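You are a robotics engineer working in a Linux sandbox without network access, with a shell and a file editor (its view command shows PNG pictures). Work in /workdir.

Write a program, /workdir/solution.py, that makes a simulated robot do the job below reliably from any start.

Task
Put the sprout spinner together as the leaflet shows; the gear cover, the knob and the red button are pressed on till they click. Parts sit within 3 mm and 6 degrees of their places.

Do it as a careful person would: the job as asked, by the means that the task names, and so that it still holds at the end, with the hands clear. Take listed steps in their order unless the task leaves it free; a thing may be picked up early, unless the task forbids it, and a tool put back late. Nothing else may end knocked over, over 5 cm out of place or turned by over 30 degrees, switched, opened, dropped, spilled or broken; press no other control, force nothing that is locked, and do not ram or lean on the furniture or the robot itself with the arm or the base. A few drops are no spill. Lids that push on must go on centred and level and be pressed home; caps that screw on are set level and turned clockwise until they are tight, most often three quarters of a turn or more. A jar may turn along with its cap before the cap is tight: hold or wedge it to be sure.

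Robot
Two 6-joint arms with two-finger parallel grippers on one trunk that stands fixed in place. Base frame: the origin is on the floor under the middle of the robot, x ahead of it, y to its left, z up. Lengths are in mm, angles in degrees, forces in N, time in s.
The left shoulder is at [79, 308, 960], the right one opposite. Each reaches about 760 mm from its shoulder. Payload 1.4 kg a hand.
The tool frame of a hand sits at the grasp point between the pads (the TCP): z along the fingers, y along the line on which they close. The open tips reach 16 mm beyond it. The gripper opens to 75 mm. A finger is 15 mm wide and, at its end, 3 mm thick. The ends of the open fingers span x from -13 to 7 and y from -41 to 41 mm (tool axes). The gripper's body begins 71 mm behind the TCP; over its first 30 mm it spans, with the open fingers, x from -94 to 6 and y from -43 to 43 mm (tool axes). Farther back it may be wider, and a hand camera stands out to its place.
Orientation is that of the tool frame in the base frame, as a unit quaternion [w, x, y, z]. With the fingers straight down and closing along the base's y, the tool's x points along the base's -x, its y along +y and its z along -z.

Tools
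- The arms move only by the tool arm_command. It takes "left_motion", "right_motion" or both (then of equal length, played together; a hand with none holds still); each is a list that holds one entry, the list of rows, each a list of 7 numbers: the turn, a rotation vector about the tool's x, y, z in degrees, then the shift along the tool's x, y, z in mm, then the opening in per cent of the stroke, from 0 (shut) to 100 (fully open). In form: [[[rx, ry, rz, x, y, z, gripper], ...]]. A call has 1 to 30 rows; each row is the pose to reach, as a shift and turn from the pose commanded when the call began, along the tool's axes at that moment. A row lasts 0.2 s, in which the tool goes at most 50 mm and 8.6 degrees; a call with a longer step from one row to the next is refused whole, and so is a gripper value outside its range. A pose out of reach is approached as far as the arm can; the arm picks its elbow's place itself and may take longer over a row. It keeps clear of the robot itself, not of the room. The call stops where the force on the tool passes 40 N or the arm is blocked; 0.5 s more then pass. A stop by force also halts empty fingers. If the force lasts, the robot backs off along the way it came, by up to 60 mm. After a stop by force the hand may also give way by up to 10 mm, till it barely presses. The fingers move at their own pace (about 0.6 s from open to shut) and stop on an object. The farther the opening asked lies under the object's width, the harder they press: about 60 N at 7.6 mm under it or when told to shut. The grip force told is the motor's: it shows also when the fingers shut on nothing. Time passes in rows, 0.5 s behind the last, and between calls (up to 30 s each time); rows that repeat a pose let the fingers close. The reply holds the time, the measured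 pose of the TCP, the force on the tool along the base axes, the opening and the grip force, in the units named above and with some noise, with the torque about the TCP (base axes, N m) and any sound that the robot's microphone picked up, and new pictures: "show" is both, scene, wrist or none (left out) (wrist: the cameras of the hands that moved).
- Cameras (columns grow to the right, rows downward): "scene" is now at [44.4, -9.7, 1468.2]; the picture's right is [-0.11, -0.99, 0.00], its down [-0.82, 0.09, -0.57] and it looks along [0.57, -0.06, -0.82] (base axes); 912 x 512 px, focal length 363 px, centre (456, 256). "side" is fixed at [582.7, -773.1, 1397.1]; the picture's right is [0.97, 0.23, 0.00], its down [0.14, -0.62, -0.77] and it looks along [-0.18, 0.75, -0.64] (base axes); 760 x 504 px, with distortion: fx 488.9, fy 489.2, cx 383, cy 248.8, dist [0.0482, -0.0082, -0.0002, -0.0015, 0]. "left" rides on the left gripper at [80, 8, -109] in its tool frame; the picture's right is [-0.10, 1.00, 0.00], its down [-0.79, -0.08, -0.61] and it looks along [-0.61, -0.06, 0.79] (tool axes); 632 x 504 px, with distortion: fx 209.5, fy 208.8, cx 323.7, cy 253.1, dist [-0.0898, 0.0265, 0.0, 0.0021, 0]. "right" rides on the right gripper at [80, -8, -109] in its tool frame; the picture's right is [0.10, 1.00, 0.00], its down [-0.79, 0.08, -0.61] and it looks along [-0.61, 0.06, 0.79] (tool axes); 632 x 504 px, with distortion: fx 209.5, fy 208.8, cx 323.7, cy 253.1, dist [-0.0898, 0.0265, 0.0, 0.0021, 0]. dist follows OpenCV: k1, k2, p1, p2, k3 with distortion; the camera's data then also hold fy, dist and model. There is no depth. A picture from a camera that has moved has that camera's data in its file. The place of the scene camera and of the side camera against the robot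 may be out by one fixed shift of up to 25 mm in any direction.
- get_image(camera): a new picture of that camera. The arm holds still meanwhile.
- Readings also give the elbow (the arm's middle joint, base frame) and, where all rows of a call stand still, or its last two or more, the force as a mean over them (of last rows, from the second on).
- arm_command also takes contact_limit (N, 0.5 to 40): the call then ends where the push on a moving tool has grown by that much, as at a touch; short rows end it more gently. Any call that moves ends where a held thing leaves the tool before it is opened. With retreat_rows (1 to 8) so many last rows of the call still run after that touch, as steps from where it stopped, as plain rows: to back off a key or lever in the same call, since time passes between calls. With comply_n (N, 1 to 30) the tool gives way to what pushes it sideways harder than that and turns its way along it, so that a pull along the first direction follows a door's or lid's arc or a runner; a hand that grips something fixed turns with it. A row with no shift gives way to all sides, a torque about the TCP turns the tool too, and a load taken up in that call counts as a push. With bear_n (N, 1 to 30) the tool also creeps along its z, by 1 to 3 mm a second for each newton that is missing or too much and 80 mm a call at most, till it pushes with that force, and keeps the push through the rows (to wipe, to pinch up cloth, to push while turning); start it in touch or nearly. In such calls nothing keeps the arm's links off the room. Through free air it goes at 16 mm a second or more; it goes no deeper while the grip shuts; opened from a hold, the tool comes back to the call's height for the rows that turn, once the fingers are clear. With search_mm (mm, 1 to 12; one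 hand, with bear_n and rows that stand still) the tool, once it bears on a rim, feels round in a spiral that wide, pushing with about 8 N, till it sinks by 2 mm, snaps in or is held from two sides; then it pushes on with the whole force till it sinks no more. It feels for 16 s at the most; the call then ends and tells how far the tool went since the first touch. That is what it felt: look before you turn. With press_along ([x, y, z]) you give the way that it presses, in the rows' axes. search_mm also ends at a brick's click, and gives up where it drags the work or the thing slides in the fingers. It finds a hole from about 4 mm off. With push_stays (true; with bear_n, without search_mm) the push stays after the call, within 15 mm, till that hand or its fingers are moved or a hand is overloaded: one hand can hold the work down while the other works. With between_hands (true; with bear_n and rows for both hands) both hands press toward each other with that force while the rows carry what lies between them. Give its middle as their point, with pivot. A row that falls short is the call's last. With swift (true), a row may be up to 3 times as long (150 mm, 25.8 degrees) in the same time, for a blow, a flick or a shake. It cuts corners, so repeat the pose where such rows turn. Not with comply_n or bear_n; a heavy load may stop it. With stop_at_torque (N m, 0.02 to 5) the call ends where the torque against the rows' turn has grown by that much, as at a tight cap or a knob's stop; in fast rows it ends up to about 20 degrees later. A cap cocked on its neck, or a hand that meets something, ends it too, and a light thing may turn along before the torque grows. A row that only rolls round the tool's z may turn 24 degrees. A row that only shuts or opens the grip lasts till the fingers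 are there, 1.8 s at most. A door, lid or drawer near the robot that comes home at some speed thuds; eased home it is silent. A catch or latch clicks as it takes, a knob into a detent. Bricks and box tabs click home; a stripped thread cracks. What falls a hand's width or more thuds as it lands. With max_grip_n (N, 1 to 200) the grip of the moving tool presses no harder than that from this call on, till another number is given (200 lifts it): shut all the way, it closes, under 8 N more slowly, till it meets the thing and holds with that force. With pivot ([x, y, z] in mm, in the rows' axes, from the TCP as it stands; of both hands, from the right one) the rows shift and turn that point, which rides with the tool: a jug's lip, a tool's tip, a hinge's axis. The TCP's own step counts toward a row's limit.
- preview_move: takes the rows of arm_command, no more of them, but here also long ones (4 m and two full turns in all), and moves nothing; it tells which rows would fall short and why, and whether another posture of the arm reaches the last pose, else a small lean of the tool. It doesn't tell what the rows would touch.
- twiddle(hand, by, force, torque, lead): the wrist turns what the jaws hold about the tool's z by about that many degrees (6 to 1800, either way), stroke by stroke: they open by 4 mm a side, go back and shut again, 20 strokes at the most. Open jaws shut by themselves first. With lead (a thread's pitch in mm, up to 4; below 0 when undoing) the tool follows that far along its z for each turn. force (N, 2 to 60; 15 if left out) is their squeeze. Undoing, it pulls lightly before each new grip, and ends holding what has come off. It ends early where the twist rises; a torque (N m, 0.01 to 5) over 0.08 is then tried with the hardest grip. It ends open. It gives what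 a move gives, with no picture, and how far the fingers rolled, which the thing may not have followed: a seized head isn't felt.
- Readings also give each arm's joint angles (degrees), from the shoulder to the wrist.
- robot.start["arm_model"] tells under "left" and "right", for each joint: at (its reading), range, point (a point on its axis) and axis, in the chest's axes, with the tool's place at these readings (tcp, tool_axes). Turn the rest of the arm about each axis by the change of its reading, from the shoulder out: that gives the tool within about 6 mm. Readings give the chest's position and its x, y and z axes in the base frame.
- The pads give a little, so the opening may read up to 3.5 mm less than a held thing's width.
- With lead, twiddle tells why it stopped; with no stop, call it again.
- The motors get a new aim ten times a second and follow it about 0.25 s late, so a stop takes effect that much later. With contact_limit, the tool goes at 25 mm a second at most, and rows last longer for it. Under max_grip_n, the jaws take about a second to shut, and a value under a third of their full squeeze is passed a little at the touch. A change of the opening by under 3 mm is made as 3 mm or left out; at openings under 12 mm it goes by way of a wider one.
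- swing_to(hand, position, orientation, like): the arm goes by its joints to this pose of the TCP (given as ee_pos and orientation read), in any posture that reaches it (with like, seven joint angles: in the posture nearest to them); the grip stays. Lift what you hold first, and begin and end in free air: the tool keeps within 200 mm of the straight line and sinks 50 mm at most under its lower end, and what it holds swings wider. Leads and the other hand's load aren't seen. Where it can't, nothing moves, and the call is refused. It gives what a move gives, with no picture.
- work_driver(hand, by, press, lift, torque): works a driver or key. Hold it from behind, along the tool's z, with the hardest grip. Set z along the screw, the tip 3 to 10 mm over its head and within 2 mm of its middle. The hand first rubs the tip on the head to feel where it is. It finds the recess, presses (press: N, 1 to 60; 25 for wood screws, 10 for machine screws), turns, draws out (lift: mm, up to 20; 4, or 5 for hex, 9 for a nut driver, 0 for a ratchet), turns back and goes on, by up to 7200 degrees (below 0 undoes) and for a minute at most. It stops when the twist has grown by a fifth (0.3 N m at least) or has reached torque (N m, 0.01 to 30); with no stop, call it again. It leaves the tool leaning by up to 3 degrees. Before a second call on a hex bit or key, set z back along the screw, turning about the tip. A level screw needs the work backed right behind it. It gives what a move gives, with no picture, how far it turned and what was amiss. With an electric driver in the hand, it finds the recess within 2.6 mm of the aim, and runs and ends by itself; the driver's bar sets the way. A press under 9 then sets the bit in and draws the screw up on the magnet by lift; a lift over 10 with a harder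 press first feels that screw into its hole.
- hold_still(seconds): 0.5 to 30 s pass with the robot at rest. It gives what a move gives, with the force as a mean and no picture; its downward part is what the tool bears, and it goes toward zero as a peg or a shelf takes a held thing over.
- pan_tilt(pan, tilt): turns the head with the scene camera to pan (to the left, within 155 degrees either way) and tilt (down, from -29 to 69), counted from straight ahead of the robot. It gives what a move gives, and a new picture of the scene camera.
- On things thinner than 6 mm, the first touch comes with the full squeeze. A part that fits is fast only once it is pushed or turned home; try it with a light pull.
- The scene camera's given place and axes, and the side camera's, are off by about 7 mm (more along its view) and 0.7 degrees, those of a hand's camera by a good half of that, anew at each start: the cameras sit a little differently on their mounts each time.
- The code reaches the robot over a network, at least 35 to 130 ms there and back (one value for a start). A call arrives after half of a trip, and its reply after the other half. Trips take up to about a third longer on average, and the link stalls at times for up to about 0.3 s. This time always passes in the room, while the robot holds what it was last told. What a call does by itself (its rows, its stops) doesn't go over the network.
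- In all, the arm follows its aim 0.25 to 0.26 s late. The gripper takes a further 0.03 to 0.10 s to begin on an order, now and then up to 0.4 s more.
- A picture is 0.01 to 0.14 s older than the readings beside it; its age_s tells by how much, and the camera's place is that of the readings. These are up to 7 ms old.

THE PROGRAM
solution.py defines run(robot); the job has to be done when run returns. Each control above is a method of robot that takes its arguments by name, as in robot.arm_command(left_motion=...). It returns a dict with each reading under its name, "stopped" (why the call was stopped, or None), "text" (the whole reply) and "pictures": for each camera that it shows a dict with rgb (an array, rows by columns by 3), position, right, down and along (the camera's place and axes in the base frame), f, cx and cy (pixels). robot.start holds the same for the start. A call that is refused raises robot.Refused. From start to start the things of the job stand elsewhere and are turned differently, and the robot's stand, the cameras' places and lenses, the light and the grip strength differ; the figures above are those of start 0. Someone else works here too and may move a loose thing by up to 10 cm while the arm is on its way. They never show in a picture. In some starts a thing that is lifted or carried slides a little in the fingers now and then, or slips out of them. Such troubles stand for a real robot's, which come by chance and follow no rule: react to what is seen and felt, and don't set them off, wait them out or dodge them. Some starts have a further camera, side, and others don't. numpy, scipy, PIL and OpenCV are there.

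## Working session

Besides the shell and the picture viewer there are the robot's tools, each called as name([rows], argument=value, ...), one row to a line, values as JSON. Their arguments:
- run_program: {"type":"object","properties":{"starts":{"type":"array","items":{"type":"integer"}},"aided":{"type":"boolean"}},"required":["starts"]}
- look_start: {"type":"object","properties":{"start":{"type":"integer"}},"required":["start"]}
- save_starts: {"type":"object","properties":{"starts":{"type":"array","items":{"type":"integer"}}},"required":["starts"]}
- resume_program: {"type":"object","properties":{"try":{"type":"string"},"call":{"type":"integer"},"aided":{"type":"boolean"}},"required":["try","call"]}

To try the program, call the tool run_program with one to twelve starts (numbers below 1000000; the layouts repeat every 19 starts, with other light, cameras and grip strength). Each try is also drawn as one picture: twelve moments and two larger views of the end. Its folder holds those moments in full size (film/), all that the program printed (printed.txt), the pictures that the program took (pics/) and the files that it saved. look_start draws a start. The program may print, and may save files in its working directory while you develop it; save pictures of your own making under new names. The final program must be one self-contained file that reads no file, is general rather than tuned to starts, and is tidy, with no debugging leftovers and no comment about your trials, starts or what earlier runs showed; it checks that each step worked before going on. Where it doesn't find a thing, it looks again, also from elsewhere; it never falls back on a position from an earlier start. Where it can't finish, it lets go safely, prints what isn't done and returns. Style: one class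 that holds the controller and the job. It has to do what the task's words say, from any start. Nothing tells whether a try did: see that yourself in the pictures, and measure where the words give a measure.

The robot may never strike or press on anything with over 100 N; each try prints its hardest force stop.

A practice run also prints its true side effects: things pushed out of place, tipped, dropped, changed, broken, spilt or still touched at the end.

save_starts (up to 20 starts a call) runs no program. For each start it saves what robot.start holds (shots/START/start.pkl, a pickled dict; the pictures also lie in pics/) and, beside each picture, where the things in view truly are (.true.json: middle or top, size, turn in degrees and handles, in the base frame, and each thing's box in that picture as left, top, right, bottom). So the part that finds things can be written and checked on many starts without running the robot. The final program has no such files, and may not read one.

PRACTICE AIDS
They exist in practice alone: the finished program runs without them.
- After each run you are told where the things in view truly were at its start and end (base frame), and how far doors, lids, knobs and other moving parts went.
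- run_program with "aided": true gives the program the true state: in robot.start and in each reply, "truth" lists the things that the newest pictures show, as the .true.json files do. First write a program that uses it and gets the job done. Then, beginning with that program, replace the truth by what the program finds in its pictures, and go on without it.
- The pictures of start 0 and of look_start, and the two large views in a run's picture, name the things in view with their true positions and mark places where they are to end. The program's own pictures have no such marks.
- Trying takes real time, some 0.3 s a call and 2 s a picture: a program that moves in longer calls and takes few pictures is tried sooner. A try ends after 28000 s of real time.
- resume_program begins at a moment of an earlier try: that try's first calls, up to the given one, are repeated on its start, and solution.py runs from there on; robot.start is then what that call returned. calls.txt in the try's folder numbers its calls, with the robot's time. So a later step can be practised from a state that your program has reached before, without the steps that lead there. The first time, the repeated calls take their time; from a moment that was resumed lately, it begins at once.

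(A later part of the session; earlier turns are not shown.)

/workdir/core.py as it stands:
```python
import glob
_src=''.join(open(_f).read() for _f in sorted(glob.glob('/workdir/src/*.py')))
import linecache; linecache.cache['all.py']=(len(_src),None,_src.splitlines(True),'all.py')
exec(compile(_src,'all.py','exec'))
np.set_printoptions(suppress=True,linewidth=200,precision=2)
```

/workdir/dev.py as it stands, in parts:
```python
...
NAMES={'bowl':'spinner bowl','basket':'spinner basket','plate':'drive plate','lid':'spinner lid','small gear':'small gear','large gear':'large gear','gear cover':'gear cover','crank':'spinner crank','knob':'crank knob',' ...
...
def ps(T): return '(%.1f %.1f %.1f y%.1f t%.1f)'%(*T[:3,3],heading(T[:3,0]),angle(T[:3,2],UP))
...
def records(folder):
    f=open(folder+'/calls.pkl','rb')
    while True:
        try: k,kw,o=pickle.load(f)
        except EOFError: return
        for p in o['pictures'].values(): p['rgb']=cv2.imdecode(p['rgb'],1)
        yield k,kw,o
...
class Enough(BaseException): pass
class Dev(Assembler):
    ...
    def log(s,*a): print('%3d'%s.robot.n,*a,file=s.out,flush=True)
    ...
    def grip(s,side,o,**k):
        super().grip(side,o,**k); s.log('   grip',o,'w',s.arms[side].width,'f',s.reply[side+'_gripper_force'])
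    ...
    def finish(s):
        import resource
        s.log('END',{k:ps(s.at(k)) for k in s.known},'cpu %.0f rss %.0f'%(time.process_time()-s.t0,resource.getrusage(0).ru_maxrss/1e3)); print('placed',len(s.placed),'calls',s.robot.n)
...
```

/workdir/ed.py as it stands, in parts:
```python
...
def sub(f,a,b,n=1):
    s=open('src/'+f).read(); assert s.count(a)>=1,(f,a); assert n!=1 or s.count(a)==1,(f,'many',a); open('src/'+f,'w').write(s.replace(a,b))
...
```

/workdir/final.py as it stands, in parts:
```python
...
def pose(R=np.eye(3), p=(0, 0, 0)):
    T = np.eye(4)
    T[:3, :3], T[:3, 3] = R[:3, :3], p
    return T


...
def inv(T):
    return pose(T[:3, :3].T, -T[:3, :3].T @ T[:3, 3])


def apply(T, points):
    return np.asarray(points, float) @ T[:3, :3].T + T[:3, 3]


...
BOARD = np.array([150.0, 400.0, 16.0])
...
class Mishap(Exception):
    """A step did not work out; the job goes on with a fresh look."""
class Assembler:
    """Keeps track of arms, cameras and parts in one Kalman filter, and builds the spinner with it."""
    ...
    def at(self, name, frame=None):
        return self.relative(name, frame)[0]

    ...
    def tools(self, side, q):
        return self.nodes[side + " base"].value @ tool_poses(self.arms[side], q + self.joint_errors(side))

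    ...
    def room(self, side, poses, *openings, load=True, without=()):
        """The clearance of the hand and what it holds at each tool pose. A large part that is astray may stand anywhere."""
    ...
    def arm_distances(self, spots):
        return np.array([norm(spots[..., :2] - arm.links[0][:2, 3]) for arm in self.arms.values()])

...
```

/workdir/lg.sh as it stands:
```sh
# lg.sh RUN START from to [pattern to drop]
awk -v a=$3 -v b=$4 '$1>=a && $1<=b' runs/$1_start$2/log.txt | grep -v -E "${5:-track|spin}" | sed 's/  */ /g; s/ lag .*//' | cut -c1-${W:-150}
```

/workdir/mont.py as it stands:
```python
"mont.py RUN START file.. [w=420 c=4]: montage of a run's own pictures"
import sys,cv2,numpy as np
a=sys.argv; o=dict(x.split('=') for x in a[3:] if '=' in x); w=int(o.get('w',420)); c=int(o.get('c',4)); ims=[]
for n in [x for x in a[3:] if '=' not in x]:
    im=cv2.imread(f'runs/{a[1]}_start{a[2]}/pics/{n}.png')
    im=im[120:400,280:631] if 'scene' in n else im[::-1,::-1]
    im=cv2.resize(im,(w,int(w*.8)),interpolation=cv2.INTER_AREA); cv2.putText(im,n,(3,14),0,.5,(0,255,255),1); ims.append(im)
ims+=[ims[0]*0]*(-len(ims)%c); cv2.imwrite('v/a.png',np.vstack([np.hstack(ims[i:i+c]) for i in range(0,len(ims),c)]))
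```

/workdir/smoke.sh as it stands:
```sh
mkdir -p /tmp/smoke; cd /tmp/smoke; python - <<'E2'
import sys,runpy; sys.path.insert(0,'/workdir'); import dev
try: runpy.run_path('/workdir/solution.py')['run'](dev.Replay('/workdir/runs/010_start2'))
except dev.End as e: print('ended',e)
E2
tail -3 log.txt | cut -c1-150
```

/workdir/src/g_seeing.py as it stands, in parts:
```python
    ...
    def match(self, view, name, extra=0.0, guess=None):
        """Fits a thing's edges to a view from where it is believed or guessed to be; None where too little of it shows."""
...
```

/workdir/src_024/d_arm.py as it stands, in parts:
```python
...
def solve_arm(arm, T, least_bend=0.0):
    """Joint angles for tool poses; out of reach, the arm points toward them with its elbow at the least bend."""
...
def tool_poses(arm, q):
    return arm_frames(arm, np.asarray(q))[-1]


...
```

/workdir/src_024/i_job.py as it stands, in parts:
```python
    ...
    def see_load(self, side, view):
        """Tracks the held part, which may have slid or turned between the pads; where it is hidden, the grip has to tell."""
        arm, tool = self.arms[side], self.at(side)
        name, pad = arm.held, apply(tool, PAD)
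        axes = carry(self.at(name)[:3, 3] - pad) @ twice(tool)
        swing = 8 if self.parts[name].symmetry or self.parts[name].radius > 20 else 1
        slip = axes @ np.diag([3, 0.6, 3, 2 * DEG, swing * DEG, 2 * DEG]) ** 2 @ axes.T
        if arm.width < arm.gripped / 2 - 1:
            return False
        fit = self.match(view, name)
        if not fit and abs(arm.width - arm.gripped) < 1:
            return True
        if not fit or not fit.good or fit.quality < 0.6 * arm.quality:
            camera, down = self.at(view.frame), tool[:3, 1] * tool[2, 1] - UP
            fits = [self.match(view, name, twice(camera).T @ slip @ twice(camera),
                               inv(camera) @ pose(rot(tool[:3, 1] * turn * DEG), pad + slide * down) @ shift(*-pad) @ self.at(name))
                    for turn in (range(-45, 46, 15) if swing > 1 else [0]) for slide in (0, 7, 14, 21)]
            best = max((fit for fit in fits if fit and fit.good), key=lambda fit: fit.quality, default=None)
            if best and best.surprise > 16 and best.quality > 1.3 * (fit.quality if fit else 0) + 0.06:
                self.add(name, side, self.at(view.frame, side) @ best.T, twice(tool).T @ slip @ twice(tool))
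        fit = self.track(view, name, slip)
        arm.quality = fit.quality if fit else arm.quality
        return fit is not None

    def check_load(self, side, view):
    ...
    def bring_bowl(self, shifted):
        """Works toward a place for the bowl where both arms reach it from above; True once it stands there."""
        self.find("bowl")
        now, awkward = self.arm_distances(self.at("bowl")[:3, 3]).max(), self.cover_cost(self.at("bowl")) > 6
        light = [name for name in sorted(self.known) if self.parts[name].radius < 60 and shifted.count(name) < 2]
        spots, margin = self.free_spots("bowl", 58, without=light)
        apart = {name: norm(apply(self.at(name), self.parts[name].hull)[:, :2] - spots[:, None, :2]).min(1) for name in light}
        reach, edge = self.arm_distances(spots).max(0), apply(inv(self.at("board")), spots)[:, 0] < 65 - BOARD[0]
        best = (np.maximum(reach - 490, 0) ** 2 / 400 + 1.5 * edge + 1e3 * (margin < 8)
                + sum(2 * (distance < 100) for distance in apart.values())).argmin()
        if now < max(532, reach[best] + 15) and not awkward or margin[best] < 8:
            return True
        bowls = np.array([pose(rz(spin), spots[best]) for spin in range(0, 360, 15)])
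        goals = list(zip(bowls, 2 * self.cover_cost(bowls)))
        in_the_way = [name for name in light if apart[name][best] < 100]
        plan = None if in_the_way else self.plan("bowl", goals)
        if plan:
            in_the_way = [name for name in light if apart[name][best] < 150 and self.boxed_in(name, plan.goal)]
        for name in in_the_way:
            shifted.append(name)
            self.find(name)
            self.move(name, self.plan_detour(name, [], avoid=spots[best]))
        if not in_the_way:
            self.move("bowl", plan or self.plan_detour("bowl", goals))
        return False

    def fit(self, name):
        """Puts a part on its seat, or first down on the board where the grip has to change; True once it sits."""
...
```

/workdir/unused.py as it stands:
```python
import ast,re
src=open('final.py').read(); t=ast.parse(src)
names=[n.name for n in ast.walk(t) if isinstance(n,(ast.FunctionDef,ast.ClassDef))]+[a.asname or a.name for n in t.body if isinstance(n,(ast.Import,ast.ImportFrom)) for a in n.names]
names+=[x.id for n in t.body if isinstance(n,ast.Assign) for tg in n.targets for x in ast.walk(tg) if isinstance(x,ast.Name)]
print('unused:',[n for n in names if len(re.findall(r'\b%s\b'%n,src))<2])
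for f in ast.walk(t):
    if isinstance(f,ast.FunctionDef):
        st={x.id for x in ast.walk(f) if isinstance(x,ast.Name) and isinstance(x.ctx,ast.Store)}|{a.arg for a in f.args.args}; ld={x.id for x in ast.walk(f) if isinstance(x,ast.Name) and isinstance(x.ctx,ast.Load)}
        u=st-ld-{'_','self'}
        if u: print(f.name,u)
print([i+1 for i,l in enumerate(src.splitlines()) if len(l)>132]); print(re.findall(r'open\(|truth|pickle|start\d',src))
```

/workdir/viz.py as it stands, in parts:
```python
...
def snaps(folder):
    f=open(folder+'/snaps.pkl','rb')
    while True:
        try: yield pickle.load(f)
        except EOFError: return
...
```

```bash
cd /workdir && python - <<'EOF'
from dev import *
for k,(a,kw,o) in enumerate(records('runs/025_start101')):
    if k>297: break
    if k>=291:
        print(k,a,o.get('t'),o.get('right_ee_pos'),o.get('right_gripper_width'),o.get('heard'),[ (t['name'],t['centre']) for t in o.get('truth') or [] if t['name'] in('spinner bowl','spinner crank')])
        if 'right_motion' in kw: r=np.array(kw['right_motion'][0]); print('   rows',len(r),r[[0,len(r)//2,-1]].round(0).tolist())
EOF
python mont.py 025 101 292_right 295_scene 294_right w=600 2>&1 | tail -2; ls runs/025_start101/pics | sed -n '/^29/p'
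```

```text
291 arm_command 782.6 [440.4, -297.8, 772.9] 22.2 None [('spinner bowl', [446.0, -8.0, 799.0]), ('spinner crank', [439.0, -321.0, 768.0])]
   rows 4 [[0.0, 0.0, 0.0, 0.0, 0.0, 0.0, 0.0], [0.0, 0.0, 0.0, 0.0, 0.0, 0.0, 0.0], [0.0, 0.0, 0.0, 0.0, 0.0, 0.0, 0.0]]
292 arm_command 784.9 [437.9, -298.2, 787.1] 22.2 None [('spinner bowl', [446.0, -8.0, 799.0]), ('spinner crank', [437.0, -322.0, 782.0])]
   rows 8 [[0.0, -0.0, -0.0, 0.0, 0.0, -1.0, 0.0], [0.0, -0.0, -0.0, 6.0, 1.0, -15.0, 0.0], [0.0, -0.0, -0.0, 7.0, 1.0, -19.0, 0.0]]
293 arm_command 791.8 [445.0, -70.4, 895.0] 0.0 None [('spinner bowl', [462.0, 22.0, 799.0]), ('spinner crank', [420.0, -59.0, 817.0])]
   rows 30 [[0.0, 0.0, 0.0, 0.0, 0.0, 0.0, 0.0], [-4.0, -8.0, 36.0, -13.0, 32.0, -102.0, 0.0], [-44.0, -7.0, 131.0, -181.0, 54.0, -175.0, 0.0]]
294 arm_command 792.8 [449.1, -69.3, 898.3] 0.0 thud, thud [('spinner bowl', [462.0, 22.0, 799.0]), ('spinner crank', [203.0, -26.0, 57.0])]
   rows 5 [[-1.0, 2.0, 7.0, 7.0, 10.0, -1.0, 0.0], [-1.0, 4.0, 14.0, 14.0, 19.0, -2.0, 0.0], [-1.0, 4.0, 14.0, 14.0, 19.0, -2.0, 0.0]]
295 get_image None None None None [('spinner bowl', [462.0, 22.0, 799.0]), ('spinner crank', [203.0, -26.0, 57.0])]
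296 swing_to 793.8 [449.5, -69.7, 898.2] 0.0 None [('spinner bowl', [462.0, 22.0, 799.0]), ('spinner crank', [203.0, -26.0, 57.0])]
297 arm_command 798.6 [393.6, -368.8, 1114.4] 0.0 None [('spinner bowl', [462.0, 22.0, 799.0]), ('spinner crank', [203.0, -26.0, 57.0])]
   rows 21 [[0.0, 0.0, 0.0, 0.0, 0.0, 0.0, 0.0], [-25.0, -30.0, -35.0, -108.0, -67.0, -174.0, 0.0], [-19.0, -71.0, -54.0, -168.0, -180.0, -283.0, 0.0]]
                                                ~~^^^^^^^^^^^
TypeError: 'NoneType' object is not subscriptable
290_left.json
290_left.png
291_left.json
291_left.png
299_left.json
299_left.png
```

```bash
cd /workdir && cat > t54.py <<'EOF'
from viz import *
folder='runs/025_start101'
sn=[x for x in snaps(folder) if x['tag']=='insert' and x['n']==292][0]
R=[r for r in records(folder)]
A=Assembler(Record(start=R[0][2]))
for k,v in sn['state'].items(): setattr(A,k,v)
arm=A.arms['right']; T0=tool_poses(arm,arm.aim)
print('lag',(arm.lag/DEG).round(1),'bowl',ps(A.at('bowl')))
for r in R[293][1]['right_motion'][0]:
    T=T0@pose(rot(np.array(r[:3])*DEG),r[3:6]); q=solve_arm(arm,T)-arm.lag; X=A.tools('right',q)
    C=X@A.at('crank','right')
    print(X[:3,3].round(),(q/DEG).round(),'room %.0f'%A.room('right',X[None],22)[0],'crank',apply(C,(0,0,0)).round(),apply(C,(44,0,5)).round())
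print(R[293][2]['text'][:1500])
EOF
python t54.py; cat src/d_arm.py; ls runs/025_start101/film
```

```text
lag [-0.3  0.2  0.3 -0.1 -0.4 -0.5] bowl (450.6 -4.8 755.7 y-63.8 t0.2)
[ 448. -294.  794.] [ 13.  48.  72.  71.  17. -61.] room 21 crank [ 447. -298.  776.] [ 446. -342.  782.]
[ 448. -294.  799.] [ 13.  48.  72.  72.  17. -61.] room 26 crank [ 447. -298.  781.] [ 446. -342.  787.]
[ 448. -294.  809.] [ 13.  47.  71.  73.  17. -61.] room 36 crank [ 447. -298.  791.] [ 446. -342.  797.]
[ 448. -294.  824.] [ 13.  45.  70.  76.  17. -61.] room 51 crank [ 447. -298.  806.] [ 446. -342.  812.]
[ 448. -294.  839.] [ 13.  44.  69.  78.  17. -61.] room 66 crank [ 447. -298.  821.] [ 446. -342.  827.]
[ 448. -294.  854.] [ 13.  42.  68.  81.  17. -61.] room 81 crank [ 447. -298.  836.] [ 446. -342.  842.]
[ 448. -294.  869.] [ 13.  41.  66.  84.  17. -61.] room 96 crank [ 447. -298.  851.] [ 446. -342.  857.]
[ 448. -294.  884.] [ 13.  40.  64.  87.  17. -61.] room 111 crank [ 447. -298.  866.] [ 446. -342.  872.]
[ 448. -294.  894.] [ 13.  40.  63.  89.  17. -61.] room 121 crank [ 447. -298.  876.] [ 446. -342.  882.]
[ 448. -294.  899.] [ 13.  39.  62.  89.  17. -61.] room 126 crank [ 447. -298.  881.] [ 446. -342.  887.]
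[ 446. -291.  898.] [ 13.  40.  62.  89.  16. -58.] room 125 crank [ 445. -295.  880.] [ 443. -339.  885.]
[ 444. -285.  896.] [ 14.  40.  62.  89.  15. -53.] room 122 crank [ 443. -289.  878.] [ 437. -332.  882.]
[ 440. -275.  893.] [ 14.  40.  61.  89.  13. -46.] room 118 crank [ 440. -278.  875.] [ 428. -321.  878.]
[ 437. -264.  890.] [ 14.  40.  61.  88.  11. -39.] room 114 crank [ 436. -267.  873.] [ 420. -308.  874.]
[ 434. -253.  888.] [ 15.  40.  61.  88.  10. -31.] room 109 crank [ 434. -255.  870.] [ 412. -294.  870.]
[ 431. -241.  885.] [ 15.  40.  60.  88.   8. -24.] room 105 crank [ 431. -243.  868.] [ 405. -279.  866.]
[ 429. -228.  883.] [ 15.  41.  60.  87.   6. -16.] room 102 crank [ 430. -230.  865.] [ 399. -262.  862.]
[ 428. -215.  882.] [16. 41. 59. 87.  4. -9.] room 99 crank [ 428. -217.  864.] [ 394. -245.  859.]
[ 427. -202.  881.] [16. 41. 59. 86.  3. -1.] room 96 crank [ 427. -203.  862.] [ 390. -226.  857.]
[ 427. -188.  880.] [16. 41. 59. 86.  1.  6.] room 94 crank [ 427. -189.  862.] [ 387. -207.  855.]
[ 427. -174.  879.] [17. 41. 58. 86. -1. 14.] room 56 crank [ 428. -175.  861.] [ 386. -187.  854.]
[ 428. -160.  880.] [17. 42. 58. 85. -3. 21.] room 56 crank [ 429. -160.  862.] [ 386. -167.  854.]
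[ 429. -146.  880.] [17. 42. 57. 85. -5. 29.] room 56 crank [ 430. -146.  862.] [ 387. -147.  855.]
[ 432. -132.  882.] [18. 42. 57. 84. -6. 36.] room 42 crank [ 432. -132.  864.] [ 389. -127.  857.]
[ 434. -119.  883.] [18. 42. 56. 84. -8. 44.] room 32 crank [ 435. -118.  865.] [ 392. -108.  859.]
[ 438. -106.  886.] [ 18.  42.  56.  84. -10.  52.] room 21 crank [ 438. -104.  868.] [397. -89. 862.]
[442. -93. 888.] [ 19.  43.  56.  83. -12.  59.] room 15 crank [442. -91. 870.] [403. -71. 866.]
[446. -81. 891.] [ 19.  43.  55.  83. -14.  67.] room 20 crank [446. -78. 873.] [410. -53. 871.]
[450. -69. 894.] [ 20.  43.  55.  83. -15.  75.] room 21 crank [450. -66. 877.] [417. -37. 876.]
[455. -58. 898.] [ 20.  43.  54.  82. -17.  82.] room 16 crank [455. -55. 880.] [426. -22. 881.]
t: 791.8
left_ee_pos: [397.4, 366.5, 1117.3]
left_orientation: [0.503, -0.066, 0.861, 0.042]
left_wrist_force: [0.5, 0.3, 0.5]
left_torque: [0.0, 0.02, 0.03]
left_gripper_width: 65.5
left_gripper_force: 0.0
left_joint angles: [-12.2, -23.6, 0.0, 110.8, 32.2, 87.2, -1.9]
left_elbow: [-24.0, 281.9, 1201.9]
right_ee_pos: [445.0, -70.4, 895.0]
right_orientation: [-0.12, 0.509, 0.848, 0.084]
right_wrist_force: [-1.1, -0.5, -0.1]
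right_torque: [-0.1, 0.04, 0.07]
right_gripper_width: 0.0
right_gripper_force: 2.6
right_joint angles: [19.3, 43.6, 0.0, 68.4, 69.5, 73.2, 81.1]
right_elbow: [251.0, -233.0, 1151.0]
right joints allow a turn about the tool's z of: [30.0, -210.0]
chest position: [0.1, -0.1, 959.9]
chest axes: [[1.0, 0.0, 0.0], [0.0, 1.0, 0.0], [0.0, 0.0, 1.0]]
head pan, tilt: [0.0, 55.9]


# ---------------------------------------------------------------- arms (joint angles in radians)

AXES = (2, 1, 1, 1, 0, 2)


def turns(axis, angles):
    """Poses turned about the x, y or z axis by each of the angles."""
    T = np.tile(np.eye(4), np.shape(angles) + (1, 1))
    i, j = (axis + 1) % 3, (axis + 2) % 3
    T[..., i, i] = T[..., j, j] = np.cos(angles)
    T[..., j, i], T[..., i, j] = np.sin(angles), -np.sin(angles)
    return T


def make_arm(model, chest):
    """Link lengths and joint limits, with the angles counted from the arm stretched upward."""
    at, limits, points, axes = (np.delete(np.array(model[k], float), 2, 0) for k in ("at", "range", "point", "axis"))
    points += chest
    tool = pose(square_up(np.array(model["tool_axes"]).T), np.add(model["tcp"], chest))
    wrist = points[4] + axes[4] * ((points[5] - points[4]) @ axes[4])
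    lengths = norm(np.diff([*points[1:4], wrist], axis=0))
    links = [shift(*points[0, :2], points[1, 2]), shift(norm((points[1] - points[0])[:2])),
             *[shift(z=length) for length in lengths], np.eye(4), shift(*-apply(inv(tool), wrist))]
    arm = Record(links=links, lengths=lengths)
    q = solve_arm(arm, tool)
    sense = np.sign((joint_axes(arm, q)[0] * axes).sum(1))
    arm.low, arm.high = np.sort(q[:, None] + sense[:, None] * (limits - at[:, None]) * DEG).T + [[3 * DEG], [-3 * DEG]]
    arm.low[2] = 27 * DEG
    return arm


def arm_frames(arm, q):
    frames = [np.eye(4)]
    for k, axis in enumerate(AXES):
        frames.append(frames[-1] @ arm.links[k] @ turns(axis, q[..., k]))
    return frames[1:] + [frames[-1] @ arm.links[6]]


def joint_axes(arm, q):
    """The joints' axes, and the nudge of the tool for a turn of each joint."""
    frames = arm_frames(arm, q)
    axes = np.array([T[:3, axis] for T, axis in zip(frames, AXES)])
    levers = frames[-1][:3, 3] - np.array(frames[:6])[:, :3, 3]
    return axes, np.c_[np.cross(axes, levers), axes].T


def solve_arm(arm, T, least_bend=0.0):
    """Joint angles for tool poses; out of reach, the arm points toward them with its elbow at the least bend."""
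    upper, fore, link = arm.lengths
    x, y, z = np.moveaxis((T @ inv(arm.links[6]))[..., :3, 3] - arm.links[0][:3, 3], -1, 0)
    swing = np.arctan2(y, x)
    R = turns(2, -swing) @ T
    pitch = np.arctan2(R[..., 0, 2], R[..., 2, 2]) % (2 * np.pi)
    out, up = np.hypot(x, y) - arm.links[1][0, 3] - link * np.sin(pitch), z - link * np.cos(pitch)
    elbow = np.arccos(np.clip((out ** 2 + up ** 2 - upper ** 2 - fore ** 2) / (2 * upper * fore), -1, np.cos(least_bend)))
    shoulder = np.arctan2(out, up) - np.arctan2(fore * np.sin(elbow), upper + fore * np.cos(elbow))
    return np.stack([swing, shoulder, elbow, pitch - shoulder - elbow, -np.arcsin(np.clip(R[..., 1, 2], -1, 1)),
                     np.arctan2(R[..., 1, 0], R[..., 1, 1])], -1)


def slack(arm, q, roll=0):
    """Degrees left to the nearest joint limit, with some more kept for the last joint."""
    return (np.minimum(q - arm.low, arm.high - q) / DEG - (0, 0, 0, 0, 0, roll)).min(-1)


def tool_poses(arm, q):
    return arm_frames(arm, np.asarray(q))[-1]


def aimed(p, yaw, pitch, roll=0):
    """The tool at p with the fingers pitched from straight down toward the heading yaw."""
    return pose(rz(yaw) @ rot([0, (180 - pitch) * DEG, 0]) @ rot([roll * DEG, 0, 0]), p)


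def raised(T, height):
    T = np.array(T)
    T[..., 2, 3] += height
    return T


def efforts(arm, path, pace):
    """How many rows each step of a path of joint angles takes, at pace mm a row."""
    T = tool_poses(arm, path)
    turned = np.arccos(np.clip(((T[1:, :3, :3] * T[:-1, :3, :3]).sum((1, 2)) - 1) / 2, -1, 1)) / DEG
    return np.maximum(norm(np.diff(T[:, :3, 3], axis=0)) / pace, turned / min(7.5, pace / 2))


def paced(arm, path, pace):
    """A path of joint angles in rows of at most pace mm, eased at both ends."""
    effort = np.r_[0, np.cumsum(efforts(arm, path, pace) + 1e-9)]
    rows = int(effort[-1]) + 3
    speed = np.minimum(np.minimum(np.arange(rows), np.arange(rows)[::-1]) / 3 + 1 / 3, 1)
    return np.stack([np.interp(np.cumsum(speed) / speed.sum() * effort[-1], effort, joint) for joint in np.transpose(path)], 1)
00_0s.png
01_177s.png
02_512s.png
03_667s.png
04_901s.png
05_1025s.png
06_1121s.png
07_1217s.png
08_1312s.png
09_1342s.png
10_1405s.png
11_1464s.png
```

```bash
cd /workdir && W=170 bash lg.sh 025 97 380 470 "spin|PLAN|spot" | grep -v "glide" | head -70; echo; bash lg.sh 025 99 72 90 | head -30
```

```text
380 track left board OK q0.93 c1.00 s2 d[ 0.4 -1.3 -1.3 0.1 0.2 -0. ]
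380 track left lid OK q0.55 c1.00 s2 d[ 0.9 0.8 -0.5 0.2 0.1 0.2]
380 track left bowl OK q0.36 c1.00 s1 d[-0.1 -0.2 0.4 -0.1 0. 0.2]
380 track left gear cover OK q0.57 c0.99 s3 d[ 0.4 -1. 2.1 -0.2 0. -0.1]
380 track left crank OK q0.49 c0.82 s14 d[ 0.3 1.4 -1.4 0.5 -0.4 -0.5] | q0.56 c0.82 s40 d[ 0.1 1.1 -1.5 2.9 -1.8 -2.1]
380 track left knob OK q0.85 c1.00 s3 d[ 0.6 -0. 0.5 -0. -0.8 -0.7]
380 track left button OK q0.28 c0.68 s1 d[0. 0.1 1. 0.2 0. 0. ] | q0.32 c0.67 s3 d[ 0. 0.5 0.1 -0. 0. 0. ]
380 load button True [-1. -0. -1.2 -0. 0.4 -0. ] w 18.9 (-1.2 0.8 29.8 y-29.6 t0.3)
386 settle 6 miss 1.29 dz 1.9
387 track left board OK q0.94 c1.00 s0 d[-0. -0.6 -0.6 0.1 0.1 -0.1]
387 track left lid OK q0.50 c1.00 s1 d[ 0.1 0.6 -0.7 0.2 0. 0.1]
387 track left bowl OK q0.35 c1.00 s1 d[-0.1 -0. -0.2 -0.1 0.1 0.1]
387 track left gear cover OK q0.60 c1.00 s5 d[ 0.4 -1.1 2.4 -0.1 0.1 -0. ]
387 track left crank OK q0.52 c0.84 s7 d[ 0.4 0.7 -0.4 0.4 -0.3 -0.3] | q0.56 c0.84 s19 d[ 0.1 0.8 -1. 1.9 -1.2 -0.8]
387 track left knob OK q0.70 c1.00 s0 d[ 0.2 -0.1 0.4 -0. -0.2 -0.2]
387 track left button OK q0.21 c0.62 s0 d[ 0. -0. 0.5 0. 0. 0. ] | q0.21 c0.62 s0 d[ 0. 0.1 0.5 -0. 0.1 0. ]
387 load button True [-1. -0. -1.2 -0.1 0.4 -0.1] w 18.9 (0.8 -0.0 12.7 y-29.8 t0.4)
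393 settle 6 miss 1.48 dz -3.0
394 track left board OK q0.93 c1.00 s0 d[-0.1 -0.3 -0.3 -0. 0.1 -0.1]
394 track left lid OK q0.54 c1.00 s1 d[ 0.1 0.3 -0.7 0. 0. 0.1]
394 track left bowl OK q0.42 c1.00 s2 d[-0.2 -0.2 0.1 -0.1 0.1 0.3]
394 track left gear cover OK q0.67 c1.00 s4 d[ 0.5 -0.9 1.9 -0.1 -0.1 -0. ]
394 track left crank OK q0.55 c0.83 s6 d[ 0.3 0.5 -0.3 0.3 -0.2 -0.3] | q0.58 c0.83 s26 d[ 0.1 0.3 -0.6 2.4 -0.5 -1.5]
394 track left knob OK q0.77 c1.00 s1 d[ 0.3 -0.2 0.8 -0.1 -0.2 -0.2]
394 track left button NO q0.10 c0.57 s0 d[-0. -0. 0.4 0. 0. -0. ] | q0.10 c0.56 s0 d[-0. 0.1 0.3 -0. -0. 0. ]
394 load button False [-1. -0. -1.2 -0.1 0.4 -0.1] w 18.9 (-1.3 1.0 7.9 y-30.3 t0.3)
394 >>> the button is not in the hand as it should be
395 LYING button left cost 0.2 pitch 9/10 yaw -150/19 w 20.0 to (418.5 129.1 755.6 y124.6 t0.0) 0.2s
398 track left board OK q0.70 c1.00 s5 d[-0.4 -0.3 -1.5 0.3 -0.1 -0.2]
398 track left bowl OK q0.47 c1.00 s3 d[ 1.3 0.8 0.4 0.1 0.1 -0. ]
398 track left button OK q0.64 c0.99 s0 d[ 0. -0.1 1.2 -0.1 0. 0. ] | q0.64 c0.99 s0 d[ 0. -0.1 1.3 -0.1 0.1 0. ]
398 load button True [-1.1 -0. -1.1 -0.1 0.2 -0.1] w 18.9 
400 settle 2 miss 1.60 dz -1.8
402 descend left 0.1
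403 grip 28.9 w 28.7 f 0.0
404 FIT button
406 track left board OK q0.90 c1.00 s0 d[-0.2 -0.7 -0.2 0.1 -0. 0. ]
406 track left bowl OK q0.46 c1.00 s4 d[-0.1 1. 1. 0.2 0.2 0. ]
407 track left board OK q0.79 c1.00 s0 d[ 0.5 0.3 0.2 -0. 0. 0.1]
407 track left bowl OK q0.48 c1.00 s1 d[-0.1 0.4 0.5 -0. 0.1 0.2]
407 IDENT button 0.99 (419.1 129.1 755.3 y124.8 t0.0) 0.5s
407 TAKE button
410 track left board OK q0.76 c1.00 s2 d[ 1.1 -0.5 0.2 0.3 0.2 -0.2]
410 track left bowl OK q0.46 c1.00 s2 d[ 0.2 0.5 -0.1 0.2 0.1 -0.1]
410 track left button OK q0.84 c0.98 s1 d[ 0.5 -0.7 2.1 -0.4 -0.2 -0.2] | q0.84 c0.98 s2 d[ 0.6 -0.7 1.7 -0.4 0.1 0.1]
411 settle 1 miss 0.78 dz 0.2
412 track left button OK q0.74 c0.99 s4 d[-1.2 -1.1 0.7 -0.2 0.1 0.2]
414 settle 2 miss 0.66 dz -0.9
416 descend left -1.1
417 grip 0 w 18.5 f 54.2
417 track left button OK q0.45 c0.96 s0 d[ 0.1 0.5 0.8 -0. 0.1 0. ]
419 track left button OK q0.58 c0.98 s0 d[-0.1 -0. 0.5 -0.1 0. -0. ] | q0.61 c0.98 s0 d[-0.1 -0. 0.6 -0.1 0.1 0. ]
419 load button True [-0.7 -0. -1.3 -0. -0.2 0.1] w 18.5 
419 INSERT button
421 track left board OK q0.93 c1.00 s1 d[ 0.4 -0.8 -0.9 0. 0.1 -0. ]
421 track left lid OK q0.53 c1.00 s2 d[ 0.4 0.7 -0.6 0.2 0. 0.2]
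421 track left bowl OK q0.42 c1.00 s2 d[-0.2 -0.3 0.5 -0.1 0.1 0.2]
421 track left gear cover OK q0.56 c0.99 s3 d[ 0.5 -0.9 2.1 -0.1 -0.1 0. ]
421 track left crank OK q0.51 c0.84 s3 d[ 0.1 0.6 -0.6 0.2 -0.2 -0.2] | q0.56 c0.84 s12 d[-0. 0.5 -0.7 1.2 -0.7 -1.6]
421 track left knob OK q0.86 c1.00 s1 d[ 0.2 -0.2 0.8 -0. -0.4 -0.2]
421 track left button OK q0.31 c0.75 s0 d[-0. 0. 0.4 0.1 0. -0. ] | q0.32 c0.74 s1 d[-0.1 0.3 -0.7 0.1 0. 0. ]
421 load button True [-0.8 -0.1 -1.2 -0. -0.2 0.1] w 18.5 (-1.4 -0.0 29.1 y-14.5 t0.2)
422 settle 1 miss 0.18 dz 0.9
423 track left board OK q0.95 c1.00 s0 d[ 0.2 0. -0.1 -0. 0. 0.1]
423 track left lid OK q0.50 c1.00 s2 d[ 0. 0.6 -0.3 0.1 0.1 0.1]
423 track left bowl OK q0.39 c1.00 s1 d[-0.1 -0.1 0.2 -0.1 0.1 0.2]
423 track left gear cover OK q0.69 c1.00 s4 d[ 0.5 -0.8 2.1 -0.1 -0.1 0. ]
423 track left crank OK q0.57 c0.84 s4 d[ 0.1 0.5 -0.3 0.1 0.1 -0.7] | q0.59 c0.84 s14 d[-0.1 0.4 -0.7 1.7 -0.2 -1.3]
423 track left knob OK q0.79 c1.00 s0 d[ 0.1 -0.1 0.5 -0.1 -0.1 -0.1]
423 track left button OK q0.23 c0.72 s0 d[-0. 0. 0. -0. 0. 0.] | q0.23 c0.72 s0 d[-0.1 0. -0.1 -0. 0. 0. ]

 73 settle 6 miss 1.32 dz 1.2
 74 glide -17.0 went -15.5 over 1.5 F [0.1 1. 0.4] 
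 75 glide -1.5 went -0.9 over 2.2 F [-0.1 0.3 -0.2] 
 75 descend left -0.1
 76 grip 0 w 3.2 f 50.1
 77 glide 23.9 went 9.6 over -11.4 F [-1.8 -0.6 -2. ] 
 78 glide 5.0 went 3.9 over -12.6 F [-0.8 -0.6 -2.2] 
 79 glide 5.0 went 4.0 over -13.6 F [-1.8 0.2 -1.8] 
 79 load bowl True [-8.3 2.8 -0.2 -0.1 1.2 -6.9] w 3.2 
 81 !! stopped in row 9 (right hand): the held thing left the tool; the commanded pose is now the measured one ['stopped in row 9 (right hand): the he
 81 >>> the right arm was stopped: stopped in row 9 (right hand): the held thing left the tool; the commanded pose is now the measured one
 82 grip 16.0 w 15.8 f 0.0
 83 glide 29.0 went 24.3 over -6.7 F [-0.4 -0.3 -0.4] 
 84 regain [ 0.03 -0.67 0.06 -0. 0.13 0.04] [-0.06 -0.01 -0.12 0.05 -0.14 0.04]
 87 IDENT bowl 0.75 (492.1 -7.9 762.3 y-29.1 t0.2) 1.5s
 87 FIT basket
 90 IDENT basket 0.6 (640.1 195.5 761.5 y179.2 t0.0) 0.9s
 90 PLAN basket left cost 4.5 pitch 30/30 yaw -16/-89 w 18.0 to (491.5 -7.5 768.8 y105.9 t0.2) 0.7s
 90 TAKE basket
```

```bash
cd /workdir && cat pv.py | head -40; cat crop.py
```

```text
"pv.py RUN START name n1 n2 ... : views with overlay around a part (belief just after the call)"
from viz import *
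def after(r,n):
    c=[x for x in r.S if x['n']>n]; return c[0] if c else r.S[-1]
def pics(folder,name,ns,size=320,m=1.6,raw=False,names=None):
    r=Run(folder); ims=[]
    for n in ns:
        for sn in [x for x in r.S if x['tag']=='view' and x['n']==n]:
            v=r.view(n,sn['camera']); A=r.A
            for k in ['board']+([name] if name in A.known else []): A.track(v,k)
            T=A.at(name,v.frame); p=A.parts[name]; c=apply(T,p.centre); u=project(v,c); R=int(np.clip(m*p.radius*v.focal[0]/c[2],14,250))
            items=[] if raw else [(edges_of(A,v,k),(255,0,255) if k==name else (0,255,255)) for k in [name]+[k for k in (names or []) if k in A.known]]
            im=cv2.resize(overlay(v,items,size/(2*R),(int(u[0])-R,int(u[1])-R,int(u[0])+R,int(u[1])+R)),(size,size))
            ims.append(text(im[::-1,::-1] if v.hand else im,'%d %s'%(n,v.side)))
    return ims
if __name__=='__main__':
    a=sys.argv; o=dict(x.split('=') for x in a[4:] if '=' in x)
    ims=pics(f'runs/{a[1]}_start{a[2]}',a[3].replace('_',' '),[int(x) for x in a[4:] if '=' not in x],int(o.get('size',320)),float(o.get('m',1.6)),'raw' in o,o.get('with','').replace('_',' ').split(','))
    save('v/a.png',grid(ims,min(len(ims),int(o.get('c',4)))))
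from pv import *
def crop(folder,n,name,P,half,size=300,names=()):
    r=Run(folder); sn=[x for x in r.S if x['tag']=='view' and x['n']>=n][0]; n=sn['n']; v=r.view(n,sn['camera']); A=r.A
    for k in ['board',name]: A.track(v,k)
    T=A.at(name,v.frame); c=apply(T,P); z=unit(c); up=A.at(v.frame)[2,:3]; x=unit(np.cross(z,up)); y=np.cross(z,x)
    u,w=np.meshgrid(*[np.linspace(-half,half,size)]*2); m=project(v,c+u[...,None]*x+w[...,None]*y).astype(np.float32)
    raw=r.R[n][2]['pictures'][sn['camera']]['rgb']; im=cv2.remap(raw,m[...,0],m[...,1],cv2.INTER_CUBIC).astype(float)
    lo,hi=np.percentile(im,[1,99.5]); im=gam(np.clip((im-lo)/(hi-lo)*255,0,255),.8)
    for k in names:
        X=edges_of(A,v,k); X=X*(c@z/(X@z))[:,None]-c
        for a in (np.c_[X@x,X@y]/half+1)/2*(size-1): cv2.circle(im,(int(a[0]*16),int(a[1]*16)),12,(255,0,255),-1,cv2.LINE_AA,4)
    return text(im,'%s %d %.0fmm'%(folder[-2:],n,norm(c)))
if __name__=='__main__':
    ims=[crop(f'runs/014_start{s}',n,'plate',(0,0,17),16) for s,n in ((7,72),(7,95),(7,96),(5,103))]
    ims+=[crop(f'runs/014_start{s}',n,'lid',(0,0,4),h) for s,n,h in ((7,125,16),(7,158,30),(5,154,30),(5,163,30))]
    save('v/a.png',grid(ims,4))
```

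```bash
cd /workdir && python pv.py 025 97 button 380 387 394 427 463 raw m=2.5 size=260 c=5 && cp v/a.png v/b.png && python pv.py 025 97 button 380 387 394 427 463 m=2.5 size=260 c=5 && python - <<'EOF'
import cv2,numpy as np
cv2.imwrite('/workdir/v/a.png',np.vstack([cv2.imread('/workdir/v/b.png'),cv2.imread('/workdir/v/a.png')]))
EOF
```

```text
Traceback (most recent call last):
  File "/workdir/pv.py", line 18, in <module>
    ims=pics(f'runs/{a[1]}_start{a[2]}',a[3].replace('_',' '),[int(x) for x in a[4:] if '=' not in x],int(o.get('size',320)),float(o.get('m',1.6)),'raw' in o,o.get('with','').replace('_',' ').split(','))
                                                               ~~~^^^
ValueError: invalid literal for int() with base 10: 'raw'
```

View /workdir/v/a.png

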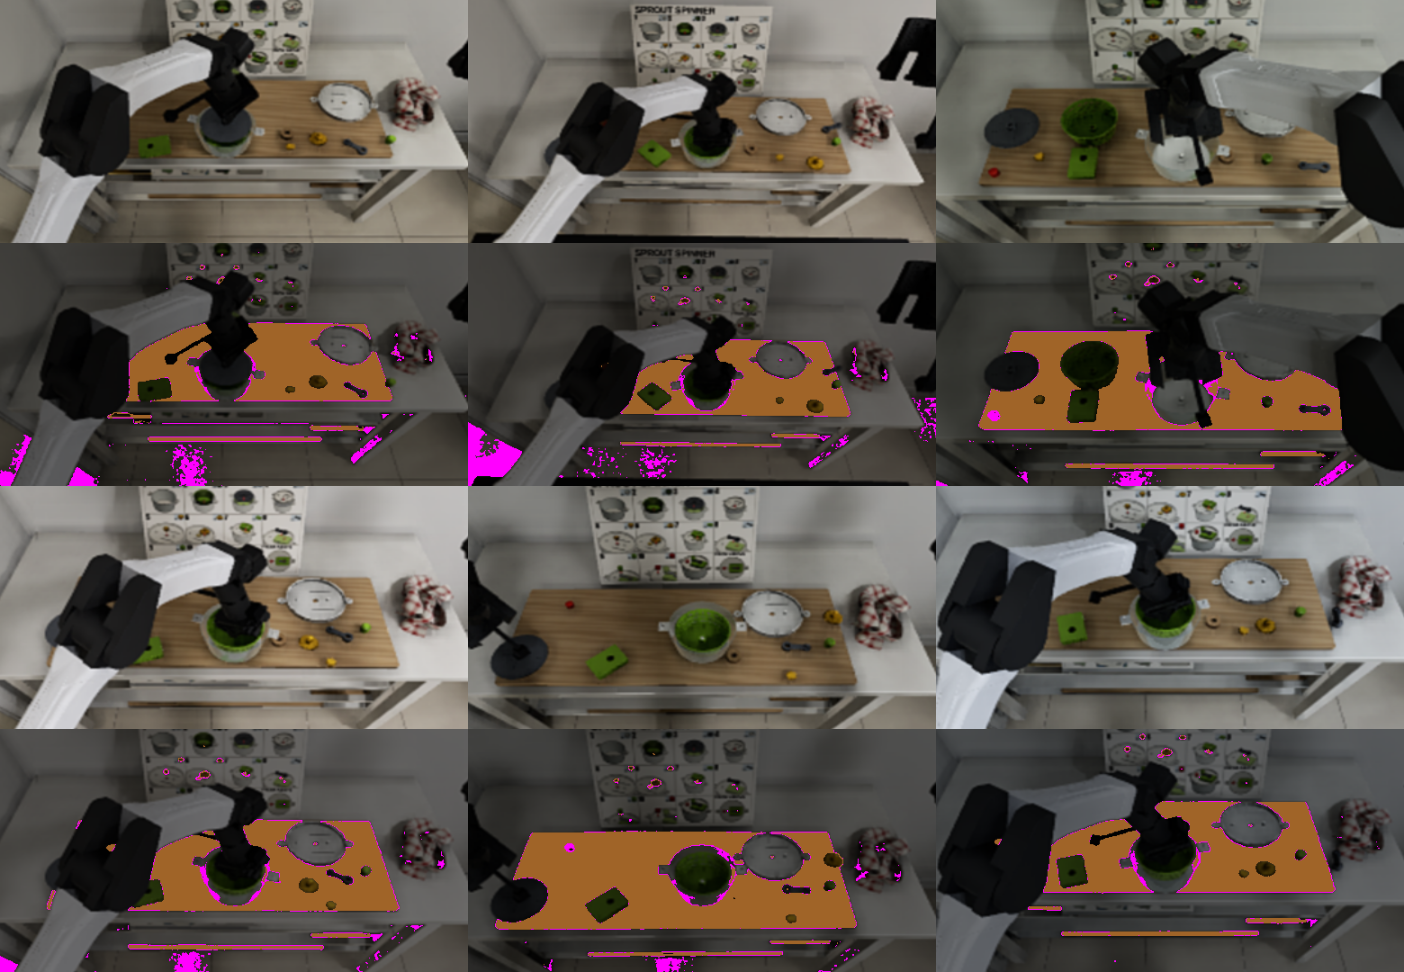

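```bash
cd /workdir && python pv.py 025 97 button 380 387 394 427 463 raw=1 m=2.5 size=260 c=5 && cp v/a.png v/b.png && python pv.py 025 97 button 380 387 394 427 463 m=2.5 size=260 c=5 && python - <<'EOF'
import cv2,numpy as np
cv2.imwrite('/workdir/v/a.png',np.vstack([cv2.imread('/workdir/v/b.png'),cv2.imread('/workdir/v/a.png')]))
EOF
```

```text
(no output)
```

View /workdir/v/a.png

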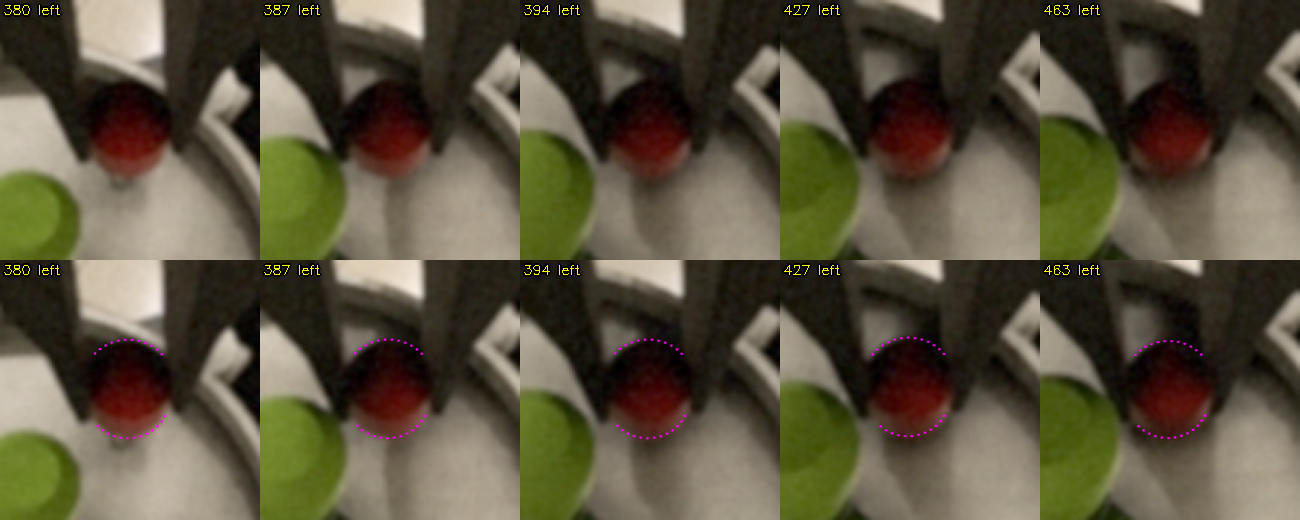

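```bash
cd /workdir && python - <<'EOF'
import glob,re,numpy as np
for f in sorted(glob.glob('runs/02[1245]_start*/log.txt')):
    last=None
    for l in open(f):
        if 'TAKE' in l: last=None
        m=re.match(r' *(\d+) +load (.*) (True|False) \[(.*)\] w (\S+)',l)
        if m:
            v=np.array(m[4].split(),float); w=float(m[5])
            if last is not None and (abs(v-last[0])[:3].max()>2.5 or abs(v-last[0])[3:].max()>5 or abs(w-last[1])>1): print(f[5:-8],last[2],m[1],m[2],m[3],(v-last[0]).round(1),last[1],w)
            last=v,w,m[1]
        if 'left the tool' in l and '>>>' in l: print(f[5:-8],l.split()[0],'LEFT')
EOF
```

```text
021_start32 1044 1049 button True [ -3.3  -0.1   4.6  -0.2 -47.6  -0.2] 18.6 18.6
021_start55 474 479 button True [  0.6   0.1   8.5  -0.1 -29.4   0. ] 18.8 18.8
021_start65 496 501 button True [ -1.5   0.    1.6   0.  -16.2  -0.1] 18.9 18.9
022_start63 53 54 bowl True [ 5.5 -1.2  1.3  0.4  3.5 -0.5] 2.7 1.9
024_start96 344 346 crank True [-0.9  0.1  0.9  1.8 -2.4  8. ] 22.6 22.6
025_start101 294 LEFT
025_start102 127 129 plate True [ 1.2  0.1  3.4 -0.1  0.   0.1] 20.5 20.5
025_start97 490 495 button True [-2.9 -0.1 -1.5  0.1  0.   0. ] 18.9 18.9
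025_start99 81 LEFT
```

```bash
cd /workdir && cat > e2.py <<'EOF'
from ed import *
sub('i_job.py','''        fit = self.match(view, name)
        if not fit and abs(arm.width - arm.gripped) < 1:
            return True
''','''        fit = self.match(view, name)
        unchanged = abs(arm.width - arm.gripped) < 1 and (not fit or fit.cover > 0.4 and self.parts[name].tint != "white")
        if not fit and unchanged:
            return True
''')
sub('i_job.py','''        arm.quality = fit.quality if fit else arm.quality
        return fit is not None
''','''        arm.quality = fit.quality if fit else arm.quality
        return bool(fit) or unchanged
''')
sub('i_job.py','where it is hidden, the grip has to tell."""','hidden or in shade, its width has to tell."""')
sub('i_job.py','''        reach, edge = self.arm_distances(spots).max(0), apply(inv(self.at("board")), spots)[:, 0] < 65 - BOARD[0]
        best = (np.maximum(reach - 490, 0) ** 2 / 400 + 1.5 * edge + 1e3 * (margin < 8)
''','''        reach, from_edge = self.arm_distances(spots).max(0), apply(inv(self.at("board")), spots)[:, 0] + BOARD[0]
        best = (np.maximum(reach - 490, 0) ** 2 / 400 + np.interp(from_edge, (58, 70, 115), (2.5, 1, 0)) + 1e3 * (margin < 8)
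''')
EOF
python e2.py && python build.py && python unused.py; (python tsim.py 0 1 2 3 4 5 6 7 8 > a.out 2>&1 & python tsim.py 9 10 11 12 13 14 15 16 17 18 > b.out 2>&1; wait); cat a.out b.out | cut -c1-200; cat devwrap.py
```

```text
2090 lines; longest 132
unused: ['__init__']
[]
[]
0 bowl:r1>t0 @518 y-30 basket:l12>t0 basket:l4 plate:l0 lid:r3>t0 lid:r1 small g:r0 large g:r1 gear co:l2>t0 gear co:l2 crank:r2 knob:r0 button:l1 19s
1 small g:r1>t0 bowl:r0>t0 @510 y-45 basket:l3 plate:l0 lid:r1 small g:r0 large g:r0 gear co:r4 crank:r0 knob:r0 button:l1 15s
2 gear co:l2>t0 bowl:l0>t0 @486 y-90 basket:l1 plate:l0 lid:r5 small g:l0 large g:r0 gear co:l0 crank:r1 knob:r1 button:l0 15s
3 gear co:l1>t0 small g:l1>t0 bowl:l0>t0 @498 y-165 basket:l3 plate:l0 lid:r1 small g:l0 large g:r1 gear co:l2 crank:r1 knob:r0 button:l0 15s
4 small g:l1>t0 gear co:l4>t0 bowl:r0>t0 @518 y-30 basket:l7 plate:l0 lid:r0 small g:l0 large g:r1 gear co:l3>t0 gear co:l1 crank:r1 knob:r0 button:l1 17s
5 gear co:l2>t0 bowl:r0>t0 @497 y-75 basket:l4 plate:l0 lid:r6>t0 lid:r3 small g:r0 large g:r0 gear co:l1 crank:r1 knob:r1 button:l1 16s
6 gear co:l2>t0 bowl:r0>t0 @495 y-75 basket:l4 plate:l0 lid:r3 small g:l4 large g:r0 gear co:l1 crank:r0 knob:r0 button:l3 12s
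7 gear co:l1>t0 bowl:l0>t0 @498 y-165 basket:l3 plate:l0 lid:r1 small g:r0 large g:r1 gear co:l1 crank:r3 knob:r0 button:l1 13s
8 gear co:l0>t0 small g:r1>t0 bowl:l2>t0 @519 y-45 basket:l5 plate:l0 lid:r2 small g:r0 large g:r1 gear co:l1>t0 gear co:l1 crank:r1>t0 crank:r1 knob:r1 button:l3 19s
9 gear co:l2>t0 bowl:r0>t0 @498 y-75 basket:l4 plate:l0 lid:r3 small g:r0 large g:r0 gear co:l1 crank:r1 knob:r1 button:l1 13s
10 bowl:l1>t0 @529 y-75 basket:l5 plate:l0 lid:r3 small g:r1 large g:r1 gear co:l2>t0 gear co:l1 crank:r1 knob:r1 button:l3 13s
11 gear co:l1>t0 small g:r1>t0 bowl:l2>t0 @519 y-45 basket:l4 plate:l0 lid:r1 small g:r0 large g:r1 gear co:l1 crank:r1>t0 crank:r1 knob:r1 button:l3 18s
12 gear co:l1>t0 bowl:r0>t0 @498 y0 basket:l4 plate:l0 lid:r1 small g:r0 large g:r1 gear co:l1 crank:r1 knob:r0 button:l1 12s
13 gear co:l1>t0 bowl:l2>t0 @519 y-45 basket:l5 plate:l0 lid:r1 small g:r0 large g:r1 gear co:l1 crank:r1>t0 crank:r1 knob:r1 button:l4 16s
14 bowl:l0>t0 @490 y-90 basket:l0 plate:l0 lid:r5 small g:r0 large g:r0 gear co:l0 crank:r1 knob:r1 button:l0 13s
15 gear co:l1>t0 bowl:l0>t0 @487 y-105 basket:l0 plate:l0 lid:r7 small g:r0 large g:r0 gear co:l1 crank:r0 knob:r1 button:l0 15s
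16 gear co:l1>t0 bowl:l0>t0 @486 y-75 basket:l1 plate:l0 lid:r6 small g:r0 large g:r0 gear co:r1 crank:r1 knob:r0 button:l0 15s
17 gear co:l0>t0 small g:r1>t0 bowl:l2>t0 @519 y-45 basket:l5 plate:l0 lid:r1 small g:r0 large g:r1 gear co:l1>t0 gear co:l1 crank:r59>t45 crank:r9>t0 crank:r1 knob:r1 button:l3 24s
18 bowl:l0>t0 @490 y-90 basket:l0 plate:l0 lid:r5 small g:l0 large g:r0 gear co:l1 crank:r2 knob:r7 button:l0 12s
import sys; sys.path.insert(0,'/workdir')
import dev
def run(robot): dev.go(robot)
```

```bash
cd /workdir && cat > drops.py <<'EOF'
"stress test: the harness opens the fingers at a random moment of a carry"
from dev import *
class Drop(Dev):
    limit=16; armed=False
    def insert(s,side,T):
        s.armed=s.arms[side].held in s.todrop; super().insert(side,T)
    def play(s,side,aims,**o):
        arm=s.arms[side]
        if s.armed and arm.held in s.todrop and len(aims)>12:
            s.armed=False; s.todrop.remove(arm.held); k=min(int(s.dice.uniform(.15,1.15)*len(aims)),len(aims))
            super().play(side,aims[:k]); T=s.at(arm.held); s.log('DROP',arm.held,k,len(aims),ps(T),'from bowl',(T-s.at('bowl'))[:3,3].round())
            print('DROP',arm.held,(T-s.at('bowl'))[:3,3].round())
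            s.grip(side,min(arm.width+s.dice.uniform(3.2,8),75)); s.grip(side,0,show='scene')
            t=vars(s.robot).get('truth',{}).get(NAMES[arm.held]); s.log('   TRUE',t and {a:b for a,b in t.items() if a!='box'}); s.reply['pictures']={}
            arm.gripped,arm.aim,arm.unsure=np.inf,arm.q,True
            raise Mishap('dropped')
        super().play(side,aims,**o)
    def fit(s,name):
        if name==s.last: raise Enough()
        return super().fit(name)
    def say(s,*a):
        if 'not to be seen' in str(a[0]) or 'no way' in str(a[0]): s.limit=min(s.limit,3)
        super().say(*a)
def go(robot,parts,last=None,n=9):
    A=Drop(robot); A.dice=np.random.RandomState(int(abs(robot.start['left_ee_pos'][1])*1000)%2**31); A.last=last
    A.todrop=list(A.dice.permutation(parts)[:n])
    try: A.run()
    except Enough: pass
    except Exception: A.limit=9; A.say(traceback.format_exc()[-700:])
    A.finish()
EOF
cat > solution.py <<'EOF'
import sys; sys.path.insert(0,'/workdir')
import drops
def run(robot): drops.go(robot,['basket','plate','lid'],'small gear')
EOF
bash smoke.sh | head -1
```

```text
ended 15 swing_to
```

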